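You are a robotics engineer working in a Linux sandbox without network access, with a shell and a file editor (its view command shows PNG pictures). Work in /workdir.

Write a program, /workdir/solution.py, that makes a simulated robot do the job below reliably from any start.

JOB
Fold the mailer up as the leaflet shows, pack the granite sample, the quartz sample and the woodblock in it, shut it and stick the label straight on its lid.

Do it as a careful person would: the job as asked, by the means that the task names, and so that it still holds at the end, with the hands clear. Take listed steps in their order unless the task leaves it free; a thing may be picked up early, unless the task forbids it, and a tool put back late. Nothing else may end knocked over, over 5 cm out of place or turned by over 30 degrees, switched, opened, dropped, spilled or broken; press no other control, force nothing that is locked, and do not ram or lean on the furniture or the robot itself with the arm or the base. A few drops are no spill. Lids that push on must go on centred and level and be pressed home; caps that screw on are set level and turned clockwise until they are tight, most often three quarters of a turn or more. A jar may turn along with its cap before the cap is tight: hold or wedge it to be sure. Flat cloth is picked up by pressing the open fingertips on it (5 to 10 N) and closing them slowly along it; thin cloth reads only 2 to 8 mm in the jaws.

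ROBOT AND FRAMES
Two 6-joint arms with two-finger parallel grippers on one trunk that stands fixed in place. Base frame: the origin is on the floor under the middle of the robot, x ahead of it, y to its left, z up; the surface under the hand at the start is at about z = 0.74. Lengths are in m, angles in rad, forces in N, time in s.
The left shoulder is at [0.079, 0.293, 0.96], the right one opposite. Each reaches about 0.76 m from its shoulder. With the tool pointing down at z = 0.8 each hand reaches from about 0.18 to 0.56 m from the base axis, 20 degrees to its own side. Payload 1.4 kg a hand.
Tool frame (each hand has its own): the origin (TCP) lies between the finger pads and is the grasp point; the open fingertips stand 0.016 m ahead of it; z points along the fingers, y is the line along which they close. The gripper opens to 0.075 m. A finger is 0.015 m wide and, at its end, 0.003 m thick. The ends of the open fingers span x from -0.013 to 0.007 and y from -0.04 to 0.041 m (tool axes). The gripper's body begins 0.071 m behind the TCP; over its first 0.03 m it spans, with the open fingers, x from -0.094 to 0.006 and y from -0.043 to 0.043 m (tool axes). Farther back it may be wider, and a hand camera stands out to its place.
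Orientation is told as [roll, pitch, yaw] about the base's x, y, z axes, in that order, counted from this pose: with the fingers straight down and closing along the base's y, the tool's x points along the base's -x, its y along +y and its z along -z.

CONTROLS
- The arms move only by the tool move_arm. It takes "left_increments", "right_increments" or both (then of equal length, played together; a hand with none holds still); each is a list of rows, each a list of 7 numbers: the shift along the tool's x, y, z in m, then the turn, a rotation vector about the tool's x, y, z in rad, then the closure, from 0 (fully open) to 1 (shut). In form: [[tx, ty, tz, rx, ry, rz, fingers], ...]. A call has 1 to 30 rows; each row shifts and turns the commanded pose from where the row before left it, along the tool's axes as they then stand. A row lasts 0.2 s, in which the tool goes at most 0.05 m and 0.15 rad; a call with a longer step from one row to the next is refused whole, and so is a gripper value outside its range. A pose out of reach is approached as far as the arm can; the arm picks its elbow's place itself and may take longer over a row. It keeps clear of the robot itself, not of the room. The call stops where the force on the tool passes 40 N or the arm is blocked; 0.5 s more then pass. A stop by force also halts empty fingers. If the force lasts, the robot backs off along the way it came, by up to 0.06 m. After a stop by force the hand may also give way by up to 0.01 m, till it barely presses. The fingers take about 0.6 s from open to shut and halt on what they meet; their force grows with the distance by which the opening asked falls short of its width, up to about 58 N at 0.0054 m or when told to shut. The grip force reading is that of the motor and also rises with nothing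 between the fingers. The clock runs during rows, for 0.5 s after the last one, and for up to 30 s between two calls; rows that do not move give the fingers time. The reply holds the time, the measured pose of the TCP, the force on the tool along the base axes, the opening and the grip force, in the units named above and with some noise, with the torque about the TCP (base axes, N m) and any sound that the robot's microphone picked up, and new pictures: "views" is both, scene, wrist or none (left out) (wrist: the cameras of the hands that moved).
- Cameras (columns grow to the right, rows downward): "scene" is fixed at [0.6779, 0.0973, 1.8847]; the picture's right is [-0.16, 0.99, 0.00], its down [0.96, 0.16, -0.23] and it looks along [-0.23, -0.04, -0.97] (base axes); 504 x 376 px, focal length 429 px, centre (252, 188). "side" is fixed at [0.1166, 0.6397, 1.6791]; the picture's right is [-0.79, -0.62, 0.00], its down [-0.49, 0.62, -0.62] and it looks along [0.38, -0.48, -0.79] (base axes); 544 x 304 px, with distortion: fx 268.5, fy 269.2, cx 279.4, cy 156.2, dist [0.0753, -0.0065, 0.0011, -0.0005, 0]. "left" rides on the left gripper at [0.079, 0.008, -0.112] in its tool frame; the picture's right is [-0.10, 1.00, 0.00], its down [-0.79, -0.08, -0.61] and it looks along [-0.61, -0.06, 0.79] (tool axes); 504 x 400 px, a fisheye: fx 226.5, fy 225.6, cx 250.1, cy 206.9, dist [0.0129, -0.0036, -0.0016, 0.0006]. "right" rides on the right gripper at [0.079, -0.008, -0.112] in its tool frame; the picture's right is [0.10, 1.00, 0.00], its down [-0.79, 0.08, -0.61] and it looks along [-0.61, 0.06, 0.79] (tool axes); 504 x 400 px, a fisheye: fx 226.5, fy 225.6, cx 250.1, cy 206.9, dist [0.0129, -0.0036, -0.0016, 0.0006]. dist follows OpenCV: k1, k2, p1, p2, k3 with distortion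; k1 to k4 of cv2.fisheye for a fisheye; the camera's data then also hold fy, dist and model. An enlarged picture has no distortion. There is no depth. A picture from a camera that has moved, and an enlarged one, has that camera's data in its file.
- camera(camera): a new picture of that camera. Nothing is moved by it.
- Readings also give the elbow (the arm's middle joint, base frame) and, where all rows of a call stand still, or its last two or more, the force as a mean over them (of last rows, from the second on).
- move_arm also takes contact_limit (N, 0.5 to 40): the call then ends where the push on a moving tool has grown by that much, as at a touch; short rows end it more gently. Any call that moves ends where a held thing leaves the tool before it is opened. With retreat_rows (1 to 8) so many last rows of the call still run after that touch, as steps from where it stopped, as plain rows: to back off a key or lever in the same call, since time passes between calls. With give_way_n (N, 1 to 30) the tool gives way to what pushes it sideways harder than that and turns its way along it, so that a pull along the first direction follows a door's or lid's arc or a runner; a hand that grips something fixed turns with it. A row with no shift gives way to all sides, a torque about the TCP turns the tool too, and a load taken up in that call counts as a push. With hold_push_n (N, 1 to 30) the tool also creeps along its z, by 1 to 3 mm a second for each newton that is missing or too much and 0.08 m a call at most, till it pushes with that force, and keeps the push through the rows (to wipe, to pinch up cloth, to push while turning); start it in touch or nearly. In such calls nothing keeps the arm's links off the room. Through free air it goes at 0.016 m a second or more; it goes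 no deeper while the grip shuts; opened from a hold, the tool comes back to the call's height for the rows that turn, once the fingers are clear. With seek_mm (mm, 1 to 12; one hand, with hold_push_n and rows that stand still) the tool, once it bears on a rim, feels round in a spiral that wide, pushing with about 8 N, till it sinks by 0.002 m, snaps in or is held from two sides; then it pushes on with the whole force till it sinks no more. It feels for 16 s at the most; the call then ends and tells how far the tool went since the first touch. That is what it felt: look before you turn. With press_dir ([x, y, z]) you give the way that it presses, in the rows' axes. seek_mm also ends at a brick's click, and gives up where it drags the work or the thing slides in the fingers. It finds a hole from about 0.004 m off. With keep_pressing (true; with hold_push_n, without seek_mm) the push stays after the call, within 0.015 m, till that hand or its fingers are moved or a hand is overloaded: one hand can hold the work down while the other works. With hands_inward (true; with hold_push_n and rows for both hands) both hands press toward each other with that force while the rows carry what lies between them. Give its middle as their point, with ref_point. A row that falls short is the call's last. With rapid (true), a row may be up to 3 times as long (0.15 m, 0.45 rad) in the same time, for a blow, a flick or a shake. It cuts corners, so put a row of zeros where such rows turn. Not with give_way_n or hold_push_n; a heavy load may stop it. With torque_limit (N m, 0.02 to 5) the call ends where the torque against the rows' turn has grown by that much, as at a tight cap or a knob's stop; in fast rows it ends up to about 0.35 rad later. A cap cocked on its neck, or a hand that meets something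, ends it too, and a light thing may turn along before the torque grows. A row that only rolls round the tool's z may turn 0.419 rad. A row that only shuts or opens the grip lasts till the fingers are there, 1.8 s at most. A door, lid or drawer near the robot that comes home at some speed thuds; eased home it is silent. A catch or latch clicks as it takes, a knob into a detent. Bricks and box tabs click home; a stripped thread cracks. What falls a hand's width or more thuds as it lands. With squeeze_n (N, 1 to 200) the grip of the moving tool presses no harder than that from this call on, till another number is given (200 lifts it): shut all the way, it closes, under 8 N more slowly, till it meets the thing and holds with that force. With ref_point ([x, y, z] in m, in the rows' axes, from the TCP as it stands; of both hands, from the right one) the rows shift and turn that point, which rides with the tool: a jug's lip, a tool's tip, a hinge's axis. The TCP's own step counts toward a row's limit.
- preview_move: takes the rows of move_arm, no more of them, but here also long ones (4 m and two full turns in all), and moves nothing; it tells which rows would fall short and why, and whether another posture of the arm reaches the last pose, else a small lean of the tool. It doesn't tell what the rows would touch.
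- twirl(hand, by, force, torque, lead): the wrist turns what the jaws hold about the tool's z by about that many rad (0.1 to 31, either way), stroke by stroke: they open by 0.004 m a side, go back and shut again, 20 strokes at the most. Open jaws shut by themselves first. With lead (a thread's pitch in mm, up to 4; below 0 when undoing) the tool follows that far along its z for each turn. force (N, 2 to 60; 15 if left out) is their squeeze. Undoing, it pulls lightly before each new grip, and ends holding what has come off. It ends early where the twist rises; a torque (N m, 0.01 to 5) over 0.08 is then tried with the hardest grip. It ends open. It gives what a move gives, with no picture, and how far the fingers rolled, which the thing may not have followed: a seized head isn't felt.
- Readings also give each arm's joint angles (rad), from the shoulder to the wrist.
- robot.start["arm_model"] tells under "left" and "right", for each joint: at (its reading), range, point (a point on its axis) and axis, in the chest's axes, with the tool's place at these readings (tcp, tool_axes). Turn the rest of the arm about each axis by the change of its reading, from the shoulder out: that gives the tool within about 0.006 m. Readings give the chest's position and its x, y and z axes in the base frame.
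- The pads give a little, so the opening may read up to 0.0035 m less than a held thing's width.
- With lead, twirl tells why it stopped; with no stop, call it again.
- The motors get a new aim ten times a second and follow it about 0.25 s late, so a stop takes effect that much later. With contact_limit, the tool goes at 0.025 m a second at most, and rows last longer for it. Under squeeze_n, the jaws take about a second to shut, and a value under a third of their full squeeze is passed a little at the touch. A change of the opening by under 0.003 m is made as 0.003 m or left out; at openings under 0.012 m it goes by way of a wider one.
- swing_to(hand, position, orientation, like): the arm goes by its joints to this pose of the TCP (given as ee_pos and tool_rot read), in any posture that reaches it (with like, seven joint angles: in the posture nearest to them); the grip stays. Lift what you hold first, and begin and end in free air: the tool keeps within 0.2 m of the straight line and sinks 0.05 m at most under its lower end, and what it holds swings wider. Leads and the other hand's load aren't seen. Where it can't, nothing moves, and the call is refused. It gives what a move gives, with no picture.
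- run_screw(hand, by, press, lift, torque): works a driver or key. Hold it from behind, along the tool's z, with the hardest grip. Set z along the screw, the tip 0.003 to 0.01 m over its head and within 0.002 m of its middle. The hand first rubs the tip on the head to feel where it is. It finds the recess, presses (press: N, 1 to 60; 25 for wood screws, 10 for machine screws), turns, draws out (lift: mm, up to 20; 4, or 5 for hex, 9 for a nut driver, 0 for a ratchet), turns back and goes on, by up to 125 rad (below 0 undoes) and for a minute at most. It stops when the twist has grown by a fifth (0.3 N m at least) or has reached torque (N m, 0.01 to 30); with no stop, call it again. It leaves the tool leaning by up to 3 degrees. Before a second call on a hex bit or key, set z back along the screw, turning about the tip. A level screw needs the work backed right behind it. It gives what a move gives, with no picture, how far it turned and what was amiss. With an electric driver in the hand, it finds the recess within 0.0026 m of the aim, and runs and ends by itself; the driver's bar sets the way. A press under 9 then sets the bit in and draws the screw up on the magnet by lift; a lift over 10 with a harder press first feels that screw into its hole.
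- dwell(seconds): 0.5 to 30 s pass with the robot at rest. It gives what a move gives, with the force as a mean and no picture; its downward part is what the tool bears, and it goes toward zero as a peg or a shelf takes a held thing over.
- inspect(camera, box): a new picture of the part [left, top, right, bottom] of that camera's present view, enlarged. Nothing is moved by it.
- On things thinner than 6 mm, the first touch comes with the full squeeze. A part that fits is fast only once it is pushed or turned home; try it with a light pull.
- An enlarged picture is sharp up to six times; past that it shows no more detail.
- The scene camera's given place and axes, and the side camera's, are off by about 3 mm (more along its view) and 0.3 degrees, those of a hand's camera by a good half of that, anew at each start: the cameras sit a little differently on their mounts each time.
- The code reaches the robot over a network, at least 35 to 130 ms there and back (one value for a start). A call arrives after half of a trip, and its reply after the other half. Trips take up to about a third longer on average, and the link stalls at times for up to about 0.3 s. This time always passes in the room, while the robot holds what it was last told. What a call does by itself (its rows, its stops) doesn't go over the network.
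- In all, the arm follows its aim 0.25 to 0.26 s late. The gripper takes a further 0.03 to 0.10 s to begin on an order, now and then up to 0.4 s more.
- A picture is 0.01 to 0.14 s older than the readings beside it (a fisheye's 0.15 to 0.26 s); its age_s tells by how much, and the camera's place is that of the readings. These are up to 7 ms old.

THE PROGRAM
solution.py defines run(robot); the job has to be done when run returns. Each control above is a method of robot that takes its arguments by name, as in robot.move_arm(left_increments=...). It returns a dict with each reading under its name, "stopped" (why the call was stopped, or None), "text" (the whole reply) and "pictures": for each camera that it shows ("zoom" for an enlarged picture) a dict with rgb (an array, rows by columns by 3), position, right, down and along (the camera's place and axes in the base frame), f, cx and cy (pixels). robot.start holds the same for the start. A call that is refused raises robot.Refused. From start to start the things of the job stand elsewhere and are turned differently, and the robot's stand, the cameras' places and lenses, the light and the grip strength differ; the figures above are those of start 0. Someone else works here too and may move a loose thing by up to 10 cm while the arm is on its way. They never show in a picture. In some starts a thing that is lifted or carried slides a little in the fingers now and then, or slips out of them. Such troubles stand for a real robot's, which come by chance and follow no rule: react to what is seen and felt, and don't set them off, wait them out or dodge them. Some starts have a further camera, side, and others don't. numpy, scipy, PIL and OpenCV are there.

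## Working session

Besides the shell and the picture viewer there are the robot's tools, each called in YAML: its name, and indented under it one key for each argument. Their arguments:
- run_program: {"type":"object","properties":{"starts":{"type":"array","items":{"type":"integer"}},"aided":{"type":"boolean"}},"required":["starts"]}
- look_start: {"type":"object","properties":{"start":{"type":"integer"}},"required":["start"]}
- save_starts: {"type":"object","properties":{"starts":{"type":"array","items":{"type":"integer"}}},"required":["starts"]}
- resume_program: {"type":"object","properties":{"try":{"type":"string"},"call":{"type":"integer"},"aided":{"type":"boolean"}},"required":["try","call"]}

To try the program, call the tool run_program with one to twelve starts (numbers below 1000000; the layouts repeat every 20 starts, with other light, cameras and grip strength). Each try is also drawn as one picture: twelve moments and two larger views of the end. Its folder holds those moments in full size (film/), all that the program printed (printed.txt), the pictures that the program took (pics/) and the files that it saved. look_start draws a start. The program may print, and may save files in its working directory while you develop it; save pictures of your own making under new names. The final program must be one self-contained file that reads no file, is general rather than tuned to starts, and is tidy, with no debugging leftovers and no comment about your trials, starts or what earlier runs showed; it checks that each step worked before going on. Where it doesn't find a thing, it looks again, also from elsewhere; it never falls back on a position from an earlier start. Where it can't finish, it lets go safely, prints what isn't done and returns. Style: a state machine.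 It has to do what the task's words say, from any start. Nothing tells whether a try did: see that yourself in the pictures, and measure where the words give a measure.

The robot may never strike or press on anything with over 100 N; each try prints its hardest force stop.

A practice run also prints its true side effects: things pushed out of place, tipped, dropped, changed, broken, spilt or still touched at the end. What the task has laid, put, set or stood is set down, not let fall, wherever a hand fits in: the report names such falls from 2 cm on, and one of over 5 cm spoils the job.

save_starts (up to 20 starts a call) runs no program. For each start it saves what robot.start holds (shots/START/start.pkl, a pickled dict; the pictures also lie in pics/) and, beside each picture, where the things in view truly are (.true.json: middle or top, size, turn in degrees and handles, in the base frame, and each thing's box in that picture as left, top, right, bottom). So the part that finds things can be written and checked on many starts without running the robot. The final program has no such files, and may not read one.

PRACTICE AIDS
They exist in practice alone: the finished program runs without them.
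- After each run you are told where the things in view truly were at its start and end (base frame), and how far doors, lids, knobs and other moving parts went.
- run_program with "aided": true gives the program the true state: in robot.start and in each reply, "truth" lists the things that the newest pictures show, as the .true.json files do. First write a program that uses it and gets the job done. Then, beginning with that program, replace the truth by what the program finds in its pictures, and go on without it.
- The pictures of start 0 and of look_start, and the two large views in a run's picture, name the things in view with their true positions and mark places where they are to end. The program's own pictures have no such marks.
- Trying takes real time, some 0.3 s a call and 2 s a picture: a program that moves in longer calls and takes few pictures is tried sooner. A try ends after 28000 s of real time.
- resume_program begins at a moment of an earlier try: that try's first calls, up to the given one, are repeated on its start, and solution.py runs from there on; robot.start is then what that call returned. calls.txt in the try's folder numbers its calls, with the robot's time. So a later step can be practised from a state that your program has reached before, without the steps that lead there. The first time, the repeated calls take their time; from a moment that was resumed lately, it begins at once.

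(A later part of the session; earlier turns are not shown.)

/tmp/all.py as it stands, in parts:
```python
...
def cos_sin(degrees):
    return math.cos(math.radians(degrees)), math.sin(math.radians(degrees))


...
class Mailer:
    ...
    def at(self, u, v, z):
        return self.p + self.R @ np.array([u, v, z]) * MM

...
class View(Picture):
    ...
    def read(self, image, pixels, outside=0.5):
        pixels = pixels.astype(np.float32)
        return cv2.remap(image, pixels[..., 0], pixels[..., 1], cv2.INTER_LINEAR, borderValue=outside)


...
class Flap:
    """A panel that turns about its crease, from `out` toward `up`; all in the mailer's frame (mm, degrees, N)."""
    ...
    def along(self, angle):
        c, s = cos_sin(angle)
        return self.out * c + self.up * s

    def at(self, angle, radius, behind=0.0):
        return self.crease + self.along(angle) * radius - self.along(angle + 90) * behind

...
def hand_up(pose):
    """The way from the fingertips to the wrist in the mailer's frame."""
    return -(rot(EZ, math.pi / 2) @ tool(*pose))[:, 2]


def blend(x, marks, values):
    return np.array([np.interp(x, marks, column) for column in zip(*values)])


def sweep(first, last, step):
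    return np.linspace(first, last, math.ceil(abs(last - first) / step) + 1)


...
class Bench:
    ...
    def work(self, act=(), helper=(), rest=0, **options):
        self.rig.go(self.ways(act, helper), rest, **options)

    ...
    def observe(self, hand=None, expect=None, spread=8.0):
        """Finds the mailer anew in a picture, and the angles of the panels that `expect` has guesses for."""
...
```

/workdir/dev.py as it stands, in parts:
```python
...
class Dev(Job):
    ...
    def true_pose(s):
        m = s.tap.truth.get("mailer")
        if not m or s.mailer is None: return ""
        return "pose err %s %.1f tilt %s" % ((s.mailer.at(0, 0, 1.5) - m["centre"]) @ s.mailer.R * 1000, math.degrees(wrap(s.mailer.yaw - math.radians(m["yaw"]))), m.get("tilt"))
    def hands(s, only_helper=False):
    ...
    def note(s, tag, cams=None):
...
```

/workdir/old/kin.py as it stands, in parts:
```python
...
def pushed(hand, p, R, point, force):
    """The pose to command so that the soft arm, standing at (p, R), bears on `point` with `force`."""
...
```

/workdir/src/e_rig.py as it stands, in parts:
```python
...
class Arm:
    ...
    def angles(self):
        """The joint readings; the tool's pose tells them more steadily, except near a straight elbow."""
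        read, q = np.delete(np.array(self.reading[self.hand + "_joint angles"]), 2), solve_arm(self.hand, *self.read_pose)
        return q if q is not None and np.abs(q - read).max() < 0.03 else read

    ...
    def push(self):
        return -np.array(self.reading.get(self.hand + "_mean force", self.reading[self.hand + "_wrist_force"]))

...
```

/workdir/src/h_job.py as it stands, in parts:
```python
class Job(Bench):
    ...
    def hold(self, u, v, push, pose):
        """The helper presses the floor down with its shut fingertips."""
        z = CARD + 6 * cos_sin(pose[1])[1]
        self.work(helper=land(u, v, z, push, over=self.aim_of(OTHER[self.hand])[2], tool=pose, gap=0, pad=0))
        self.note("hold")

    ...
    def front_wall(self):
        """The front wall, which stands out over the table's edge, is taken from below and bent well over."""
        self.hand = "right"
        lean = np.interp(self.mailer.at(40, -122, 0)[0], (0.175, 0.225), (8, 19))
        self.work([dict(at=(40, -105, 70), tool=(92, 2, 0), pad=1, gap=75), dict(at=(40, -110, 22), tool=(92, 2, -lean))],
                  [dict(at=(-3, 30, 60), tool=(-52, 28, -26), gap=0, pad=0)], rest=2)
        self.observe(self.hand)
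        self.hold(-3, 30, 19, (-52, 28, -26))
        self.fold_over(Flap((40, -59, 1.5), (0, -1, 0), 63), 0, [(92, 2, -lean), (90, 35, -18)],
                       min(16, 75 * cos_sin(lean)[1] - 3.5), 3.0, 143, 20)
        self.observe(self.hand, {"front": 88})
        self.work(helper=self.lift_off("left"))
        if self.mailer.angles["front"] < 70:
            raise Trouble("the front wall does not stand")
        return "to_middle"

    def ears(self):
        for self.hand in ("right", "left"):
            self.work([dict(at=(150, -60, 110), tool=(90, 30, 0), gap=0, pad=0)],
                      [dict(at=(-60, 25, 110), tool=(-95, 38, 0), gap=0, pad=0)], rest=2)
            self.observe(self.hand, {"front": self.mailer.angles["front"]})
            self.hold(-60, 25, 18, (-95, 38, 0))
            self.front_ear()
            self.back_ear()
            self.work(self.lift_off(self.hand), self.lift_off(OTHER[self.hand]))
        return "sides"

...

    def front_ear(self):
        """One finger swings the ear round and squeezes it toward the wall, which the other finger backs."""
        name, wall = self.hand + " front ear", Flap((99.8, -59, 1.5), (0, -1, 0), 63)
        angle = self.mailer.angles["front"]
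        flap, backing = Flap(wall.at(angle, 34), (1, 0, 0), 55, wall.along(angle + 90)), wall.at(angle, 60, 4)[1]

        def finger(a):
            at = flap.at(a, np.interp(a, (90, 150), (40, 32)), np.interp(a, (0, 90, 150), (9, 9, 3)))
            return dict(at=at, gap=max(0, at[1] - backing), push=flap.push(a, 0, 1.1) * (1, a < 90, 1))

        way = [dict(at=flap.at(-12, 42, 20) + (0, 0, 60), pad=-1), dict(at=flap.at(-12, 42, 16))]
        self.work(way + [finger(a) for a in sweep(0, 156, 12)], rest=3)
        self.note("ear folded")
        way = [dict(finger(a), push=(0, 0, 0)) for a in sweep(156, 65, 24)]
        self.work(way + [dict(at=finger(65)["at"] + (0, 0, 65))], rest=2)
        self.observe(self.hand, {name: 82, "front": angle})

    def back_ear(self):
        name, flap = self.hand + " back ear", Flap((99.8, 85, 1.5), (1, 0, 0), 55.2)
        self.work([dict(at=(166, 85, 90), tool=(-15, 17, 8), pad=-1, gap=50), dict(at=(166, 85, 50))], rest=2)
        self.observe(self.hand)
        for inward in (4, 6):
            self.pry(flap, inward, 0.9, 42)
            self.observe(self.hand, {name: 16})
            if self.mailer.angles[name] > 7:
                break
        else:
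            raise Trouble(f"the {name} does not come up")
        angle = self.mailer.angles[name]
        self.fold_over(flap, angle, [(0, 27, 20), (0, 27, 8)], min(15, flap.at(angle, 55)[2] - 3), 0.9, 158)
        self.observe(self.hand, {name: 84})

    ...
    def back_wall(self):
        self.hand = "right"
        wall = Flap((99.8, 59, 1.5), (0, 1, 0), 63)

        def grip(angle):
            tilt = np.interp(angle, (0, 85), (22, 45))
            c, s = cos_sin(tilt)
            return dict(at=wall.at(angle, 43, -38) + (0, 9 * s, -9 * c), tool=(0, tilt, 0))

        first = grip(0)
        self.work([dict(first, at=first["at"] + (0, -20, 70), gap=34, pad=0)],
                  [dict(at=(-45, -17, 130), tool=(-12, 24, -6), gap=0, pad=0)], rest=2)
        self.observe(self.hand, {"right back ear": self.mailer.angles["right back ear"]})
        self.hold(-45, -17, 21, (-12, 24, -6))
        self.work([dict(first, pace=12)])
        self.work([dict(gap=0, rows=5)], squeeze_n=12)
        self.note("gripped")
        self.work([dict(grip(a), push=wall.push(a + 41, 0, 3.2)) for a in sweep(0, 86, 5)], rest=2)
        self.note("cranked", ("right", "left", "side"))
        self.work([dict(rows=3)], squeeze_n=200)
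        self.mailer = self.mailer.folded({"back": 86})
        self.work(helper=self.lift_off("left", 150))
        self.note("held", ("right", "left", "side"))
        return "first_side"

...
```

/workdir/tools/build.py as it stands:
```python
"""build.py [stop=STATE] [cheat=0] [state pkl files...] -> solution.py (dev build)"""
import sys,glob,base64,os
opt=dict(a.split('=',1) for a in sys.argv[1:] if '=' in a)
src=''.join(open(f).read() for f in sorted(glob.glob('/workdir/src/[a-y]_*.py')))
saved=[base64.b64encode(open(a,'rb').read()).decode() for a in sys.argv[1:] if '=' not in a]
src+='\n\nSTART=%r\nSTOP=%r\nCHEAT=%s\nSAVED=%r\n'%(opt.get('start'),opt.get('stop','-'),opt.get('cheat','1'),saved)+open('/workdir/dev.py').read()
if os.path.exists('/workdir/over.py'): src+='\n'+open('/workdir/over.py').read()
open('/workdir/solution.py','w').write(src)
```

```bash
cd /workdir; cut -c1-250 runs/023_start2/log.txt | sed 's/pose err//; s/tilt 0//'
```

```text
== front_wall #97 t122
  look #99 right n=231   [-2.1 -0.3  0.3] 0.9 
hold l [-3 30  5] d[ 0 -2  1] F[ -1   0 -20] w0.0
caught #102 t134 r [ 39 -94  35] d[-1  1 -5] F[2 3 3] w38.8 l [-3 30  5] d[0 3 1] F[ -1  -1 -21] w0.0 | fron=44 |  [-3.2 -5.3  1.3] -1.1 
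folded #104 t137 r [ 40 -18  34] d[-3  1  5] F[-2  4 -6] w25.8 l [-3 30  5] d[-1  2  1] F[  0   0 -20] w0.0 | fron=136 lfe=-3 rfe=-3 |  [-3.2 -5.3  1.3] -1.1 
  look #107 right n=291 fron 91/81  [-2.   1.1  1.4] 0.3 
== to_middle #109 t164
slid r [143  53   3] d[ 0 -6 -1] F[ 0  3 -5] w0.0 l [-137   64    3] d[-2 -2 -2] F[ 2  3 -5] w0.0
slid r [143  61   3] d[ 2 -7 -1] F[-1  1 -5] w0.0 l [-134   66    3] d[-3  1 -2] F[ 1  2 -3] w0.0
  look #114 right n=286   [-0.3 -1.5 -1.4] 0.5 
slid r [139  25   5] d[-1 -7 -1] F[ 0  3 -4] w0.0 l [-141   32    5] d[ 0 -8 -2] F[ 0  2 -4] w0.0
slid r [140  34   5] d[-2 -9 -1] F[ 0  1 -5] w0.0 l [-141   43    5] d[ 0 -8 -2] F[-1  2 -4] w0.0
  look #119 right n=282   [ 0.2 -0.4 -1.4] -0.1 
== ears #120 t181
  look #122 right n=355 fron 81/81  [-0.3 -0.  -1.7] -0.3 
hold l [-60  25   6] d[-2  0  2] F[  0   0 -22] w0.0
ear folded #125 t192 r [ 72 -49  38] d[  8 -12  -4] F[-1  1 -2] w23.4 l [-60  25   6] d[-2 -1  2] F[  0   0 -20] w0.0 | fron=102 lfe=-1 rfe=11 rt=1 |  [-0.3 -1.  -1.7] -0.3 
  look #127 right n=294 fron 78/81 rfe 82/1  [-0.6  0.4 -0.3] 0.5 
  look #129 right n=255   [ 0.6  1.3 -0.1] 0.5 
pried #132 t208 r [141  85  37] d[ 2 -2  1] F[-4  1 -2] w49.4 l [-63  21   5] d[0 1 2] F[  0   0 -20] w0.0 | fron=81 lfe=-1 rbe=42 |  [ 0.6  1.3 -0.1] 0.5 
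  look #134 right n=270 rbe 16/17  [0.4 1.7 0.4] 0.5 
caught #136 t214 r [130  91  32] d[-9 -5 -2] F[-1  0  0] w32.1 l [-62  20   5] d[-1  2  2] F[  0  -1 -20] w0.0 | fron=81 rbe=61 |  [0.4 1.7 0.4] 0.5 
folded #138 t218 r [59 85 19] d[-1 -2 -1] F[-1  1 -1] w26.0 l [-62  20   5] d[0 1 2] F[  0   0 -20] w0.0 | fron=81 rbe=161 |  [0.4 1.7 0.4] 0.5 
  look #140 right n=267 rbe 84/85  [-0.8  1.9  0.6] 0.5 
  look #143 left n=348 fron 78/81  [-2.7  0.2 -0.8] 0.5 
hold r [-60  25   6] d[ 1 -2  3] F[  2   1 -22] w0.0
ear folded #146 t234 l [ 72 -49  38] d[ 10 -14  -6] F[-1  1  0] w23.4 r [-60  25   6] d[ 1 -2  3] F[  1   0 -22] w0.0 | fron=99 lfe=13 lt=1 rfe=1 rbe=85 |  [-2.7  0.2 -0.8] 0.5 
  look #148 left n=285 fron 78/81 lfe 82/1  [-2.4 -0.  -0.8] 0.4 
  look #150 left n=237   [-1.3  0.3 -0.4] 0.4 
pried #153 t250 l [141  85  37] d[ 3 -3  0] F[-4  0 -1] w49.4 r [-60  22   5] d[2 0 3] F[  1   1 -21] w0.0 | fron=81 lbe=40 rfe=1 rbe=85 |  [-1.3  0.3 -0.4] 0.4 
  look #155 left n=248 lbe 15/16  [-1.   0.9 -0. ] 0.5 
caught #157 t256 l [131  91  33] d[-8 -5 -3] F[0 1 1] w31.9 r [-60  21   5] d[1 0 3] F[  1   0 -21] w0.0 | fron=81 lbe=60 rfe=1 rbe=85 |  [-1.   0.9 -0. ] 0.5 
folded #159 t259 l [59 85 19] d[-1 -1 -1] F[-1  1 -1] w25.8 r [-60  21   5] d[1 0 3] F[  1   0 -22] w0.0 | fron=81 lbe=161 rfe=1 rbe=85 |  [-1.   0.9 -0. ] 0.5 
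  look #161 left n=243 lbe 84/85  [-0.2  0.7  0.2] 0.4 
== sides #163 t265
hold l [-50   8   4] d[ 0 -2  1] F[  1   1 -19] w0.0
  look #167 right n=235   [-0.8  1.6 -1.3] 0.1 
pried #170 t282 r [197   0  85] d[-19   0  -9] F[-1  1  0] w69.9 l [-49   7   6] d[ 0 -1  1] F[  0   0 -18] w0.0 | fron=81 lbe=85 rfe=1 rbe=85 rt=18 ri=-1 |  [-0.8  1.6 -1.3] 0.1 
  look #172 right n=223 ro 1/-0 rt 17/18  [ 2.6 -0.1 -1.4] 0.3 
side up #175 t292 r [ 80   0 109] d[-8  2  5] F[-1  1  0] w49.6 l [-53   9   6] d[ 0 -1  1] F[  0   0 -18] w0.0 | fron=81 lbe=85 rfe=1 rbe=85 |  [ 2.6 -0.1 -1.4] 0.3 
  look #177 right n=271 ro 46/? rt 18/19  [ 0.1  1.  -0.9] 0.0 
hold r [-50   8   4] d[0 0 4] F[  1  -1 -18] w0.0
  look #182 left n=229 ro 46/0  [ 0.9 -0.1 -1.6] 0.5 
pried #185 t312 l [197   0  85] d[-17   2  -7] F[-1  1  0] w69.7 r [-49   9   5] d[ 1 -1  3] F[  1   0 -19] w0.0 | fron=81 lfe=1 lbe=85 lt=16 li=-1 rfe=1 rbe=85 |  [ 0.9 -0.1 -1.6] 0.5 
  look #187 left n=219 lo 2/0 lt 13/16  [-1.6 -0.7 -1.8] 0.2 
side up #190 t322 l [ 82   0 112] d[-5  0  1] F[-1  2  0] w49.2 r [-52  10   5] d[ 1 -1  4] F[  0   0 -19] w0.0 | fron=81 lfe=1 lbe=85 rfe=1 rbe=85 rt=19 |  [-1.6 -0.7 -1.8] 0.2 
  look #192 left n=233 lo 46/? lt 16/16  [ 2.2  5.2 -3.1] 0.8 
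== back_wall #194 t328
  look #196 right n=240 rbe 85/85  [ 1.1  3.  -0.7] 0.2 
hold l [-45 -17   4] d[-1 -5  1] F[ -1   1 -23] w0.0
gripped #200 t338 r [100 105  31] d[ 0  2 -2] F[0 1 0] w2.7 l [-45 -17   4] d[-1 -5  1] F[  0   1 -24] w0.0 | fron=81 lfe=1 lbe=85 lo=0 lt=16 rbe=90 rt=19 |  [ 1.1  3.  -0.7] 0.2 
cranked #202 t343 r [100  30  41] d[19 22 12] F[-2 -7 -2] w3.2 l [-45 -17   4] d[  2 -14   1] F[  0   1 -26] w0.0 | fron=81 back=31 lfe=1 lbe=85 lo=0 lt=16 rbe=89 rt=19 |  [-5.8 19.  -0.7] 9.2 
held #207 t347 r [100  30  41] d[ 1 10 12] F[-1 -1 -5] w2.1 | fron=81 back=30 lbe=85 rfe=1 rbe=89 rt=19 |  [ 2.2 44.  -0.7] 2.2 
== first_side #210 t349
stood #213 t353 l [ 94 -12 116] d[-6  1  2] F[ 0 -1  0] w70.5 r [-100   30   41] d[-1 10 12] F[ 1 -3 -9] w2.1 | back=30 lfe=1 lbe=85 lo=-0 rbe=89 rt=19 |  [ 2.2 45.  -0.7] 2.2 
half #215 t357 l [ 53 -12  67] d[-4 -6 -4] F[0 0 0] w61.9 r [-100   30   41] d[-1 10 12] F[ 1 -2 -8] w2.1 | fron=80 back=30 lfe=1 lbe=85 lo=-0 lt=16 rbe=89 rt=19 |  [ 2.2 45.  -0.7] 2.2 
rolled #217 t361 l [ 87 -12  22] d[ 2 -5 -2] F[0 0 0] w17.5 r [-100   30   41] d[-1 11 12] F[ 1 -5 -8] w2.1 | back=30 lfe=1 lbe=85 lo=-0 lt=16 rbe=89 rt=19 |  [ 2.2 45.  -0.7] 2.2 
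pinched #219 t363 l [100 -12  18] d[ 2 -5 -1] F[ 0  1 -1] w0.0 r [-100   30   41] d[ 0 10 12] F[ 0 -3 -8] w2.1 | back=30 lfe=1 lbe=86 lo=0 lt=16 rbe=89 rt=19 |  [ 2.2 46.  -0.7] 2.2 
released #222 t367 l [100 -12  18] d[  7 -18 -11] F[ 0 -1 -6] w0.0 | fron=80 back=8 lfe=1 lbe=85 lo=0 lt=16 li=-1 rfe=1 rbe=85 |  [ 2.2 46.  -0.7] 2.2 
== second_side #224 t368
  look #226 right n=25 back 86/8 lo 90/0 lt 90/16 li 90/-1 ro 0/?  [ 2.2 46.  -0.7] 2.2 
stood #228 t376 r [ 92 -12 115] d[-8 -1  3] F[-1  0  0] w70.1 l [-100  -12   18] d[ -7 -19 -12] F[-1  0 -6] w0.0 | fron=80 back=8 lbe=85 lt=16 rfe=1 rbe=85 |  [ 2.2 46.  -1.7] 2.2 
half #230 t380 r [ 53 -12  68] d[-4 -6 -5] F[-1  0  0] w63.3 l [-100  -12   18] d[ -7 -18 -12] F[-1  0 -6] w0.0 | fron=80 lbe=85 lt=16 rfe=1 rbe=85 rt=14 |  [ 2.2 46.  -1.7] 2.2 
rolled #232 t383 r [ 87 -12  22] d[-1 -3 -3] F[1 0 0] w17.3 l [-100  -12   18] d[ -7 -18 -12] F[-1 -1 -5] w0.0 | lbe=85 lt=16 rfe=1 rbe=85 rt=14 ri=-2 |  [ 2.2 46.  -1.7] 2.2 
pinched #234 t386 r [100 -12  18] d[ 0 -2 -1] F[1 0 0] w0.0 l [-100  -12   18] d[ -7 -18 -12] F[ 0 -1 -6] w0.0 | lbe=85 lt=16 rfe=1 rbe=85 rt=14 ri=-2 |  [ 2.2 46.  -1.7] 2.2 
let go #236 t388 r [100 -50 120] d[0 1 3] F[0 0 1] w39.5 | fron=80 lbe=85 lt=16 rfe=1 rbe=85 ro=-0 rt=14 |  [-1.8 43.  -9.7] 1.2 tilt 8
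```

```bash
cd /workdir; python - <<'E'
s=open('src/h_job.py').read()
a=s.index('    def front_ear(self');b=s.index('    def back_ear(self):')
new='''    def front_ear(self):
        """The shut fingertips swing the ear round, low down so that the soft wall is hardly pushed."""
        name, wall = self.hand + " front ear", Flap((99.8, -59, 1.5), (0, -1, 0), 63)
        angle = self.mailer.angles["front"]
        flap = Flap(wall.at(angle, 17), (1, 0, 0), 55, wall.along(angle + 90))

        def finger(a, behind=3.5):
            return dict(at=flap.at(a, 42, behind), tool=blend(a, (0, 156), [(-62, 30, 24), (58, 20, 24)]))

        first = finger(0, 16)
        way = [dict(first, at=first["at"] + (0, 0, 70)), first]
        self.work(way + [dict(finger(a), push=flap.push(a, 0, 1.3)) for a in sweep(0, 156, 12)], rest=3)
        self.note("ear folded")
        way = [dict(finger(a), push=(0, 0, 0)) for a in sweep(156, 65, 24)]
        self.work(way + [dict(at=finger(65)["at"] + (10, 0, 75))], rest=2)
        self.observe(self.hand, {name: 82, "front": angle})

'''
s=s[:a]+new+s[b:]
s=s.replace("[dict(at=(150, -60, 110), tool=(90, 30, 0), gap=0, pad=0)]","[dict(at=(150, -70, 100), tool=(-30, 25, 10), gap=0, pad=0)]")
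s=s.replace("3.0, 143, 20)","3.0, 148, 20)")
s=s.replace("(-45, -17, 130), tool=(-12, 24, -6)","(45, -15, 130), tool=(-10, 24, -26)").replace("self.hold(-45, -17, 21, (-12, 24, -6))","self.hold(45, -15, 20, (-10, 24, -26))")
s=s.replace("""            tilt = np.interp(angle, (0, 85), (22, 45))
            c, s = cos_sin(tilt)
            return dict(at=wall.at(angle, 43, -38) + (0, 9 * s, -9 * c), tool=(0, tilt, 0))
""","""            pose = 0, np.interp(angle, (0, 85), (14, 45)), np.interp(angle, (0, 85), (7, 7))
            return dict(at=wall.at(angle, 43, -38) - 7 * hand_up(pose) + (np.interp(angle, (0, 85), (4, 2)), 0, 0), tool=pose)
""").replace("squeeze_n=12","squeeze_n=6").replace("wall.push(a + 41, 0, 3.2)","wall.push(a + 41, 0, 4)")
open('src/h_job.py','w').write(s)
E
python tools/build.py; python tools/dry.py ears 0.385,-0.03 0.405,0.11 fron:85 stop=first_side 2>&1 | tail -42
```

```text
-- 0.385,-0.03
   front_ear:984<ears:959 r n=39 r:rfe=-8@14
   fold_over:926<back_ear:1002 r n=18 r:rbe=-3@12
   front_ear:984<ears:959 l n=38 l:lfe=-8@12
   fold_over:926<back_ear:1002 l n=18 l:lbe=-3@12
ears 90 s
   side:1024<sides:969 r n=30 r:ri=1@14
   side:1024<sides:969 l n=30 l:li=1@14
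sides 58 s
   back_wall:1051 r n=5 r:rbe=-2@4
   back_wall:1053 r n=21 hh'=12@8 r:rbe=-4@6
   back_wall:1057 r n=9 hh'=13@4 l:lid=1@0
back_wall 18 s
-- 0.405,0.11
   front_ear:984<ears:959 r n=38 r:rfe=-8@12
   fold_over:926<back_ear:1002 r n=18 r:rbe=-3@12
   front_ear:984<ears:959 l n=39 l:lfe=-8@14
   fold_over:926<back_ear:1002 l n=18 l:lbe=-3@12
ears 90 s
   side:1024<sides:969 r n=31 r:ri=-4@14
   side:1024<sides:969 l n=30 l:li=1@14
sides 58 s
   back_wall:1051 r n=5 r:rbe=-2@4
   back_wall:1053 r n=21 hh'=12@8 r:rbe=-4@6
   back_wall:1057 r n=9 hh=14@8 hh'=7@8 l:lid=1@0
back_wall 18 s
```

```bash
cd /workdir; ls; ls src tools runs; ls runs/023_start2 | head -40; wc -l src/*.py dev.py tools/*.py
```

```text
dev.py
exp
old
pics
runs
shots
solution.py
src
start0
tools
view
runs:
002_start4
003_start2
004_start2
005_start2
006_start12
006_start17
006_start2
007_start12
007_start2
007_start8
008_start12
008_start17
008_start2
009_start12
009_start17
009_start2
010_start12
010_start17
010_start2
010_start8
011_start12
011_start17
011_start2
011_start3
011_start8
012_start12
012_start17
012_start2
012_start8
013_start12
013_start17
013_start2
014_start1
014_start12
014_start18
014_start2
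014_start5
014_start8
015_start17
015_start2
015_start3
016_start1
016_start17
016_start18
016_start2
017_start1
017_start18
017_start2
018_start2
019_start2
020_start2
021_start2
022_start2
023_start2

src:
a_kin.py
b_cam.py
c_model.py
d_track.py
e_rig.py
g_work.py
h_job.py

tools:
body.py
build.py
cal.py
common.py
dry.py
geo.py
mont.py
pose.py
see.py
calls.txt
film
film.png
log.txt
pics
printed.txt
solution.py
state_109_to_middle.pkl
state_120_ears.pkl
state_163_sides.pkl
state_194_back_wall.pkl
state_210_first_side.pkl
state_224_second_side.pkl
state_240_None.pkl
trace.pkl
  102 src/a_kin.py
   55 src/b_cam.py
  125 src/c_model.py
  133 src/d_track.py
  270 src/e_rig.py
  113 src/g_work.py
  302 src/h_job.py
  107 dev.py
   32 tools/body.py
    8 tools/build.py
   30 tools/cal.py
   61 tools/common.py
   80 tools/dry.py
   18 tools/geo.py
   14 tools/mont.py
   41 tools/pose.py
   14 tools/see.py
 1505 total
```

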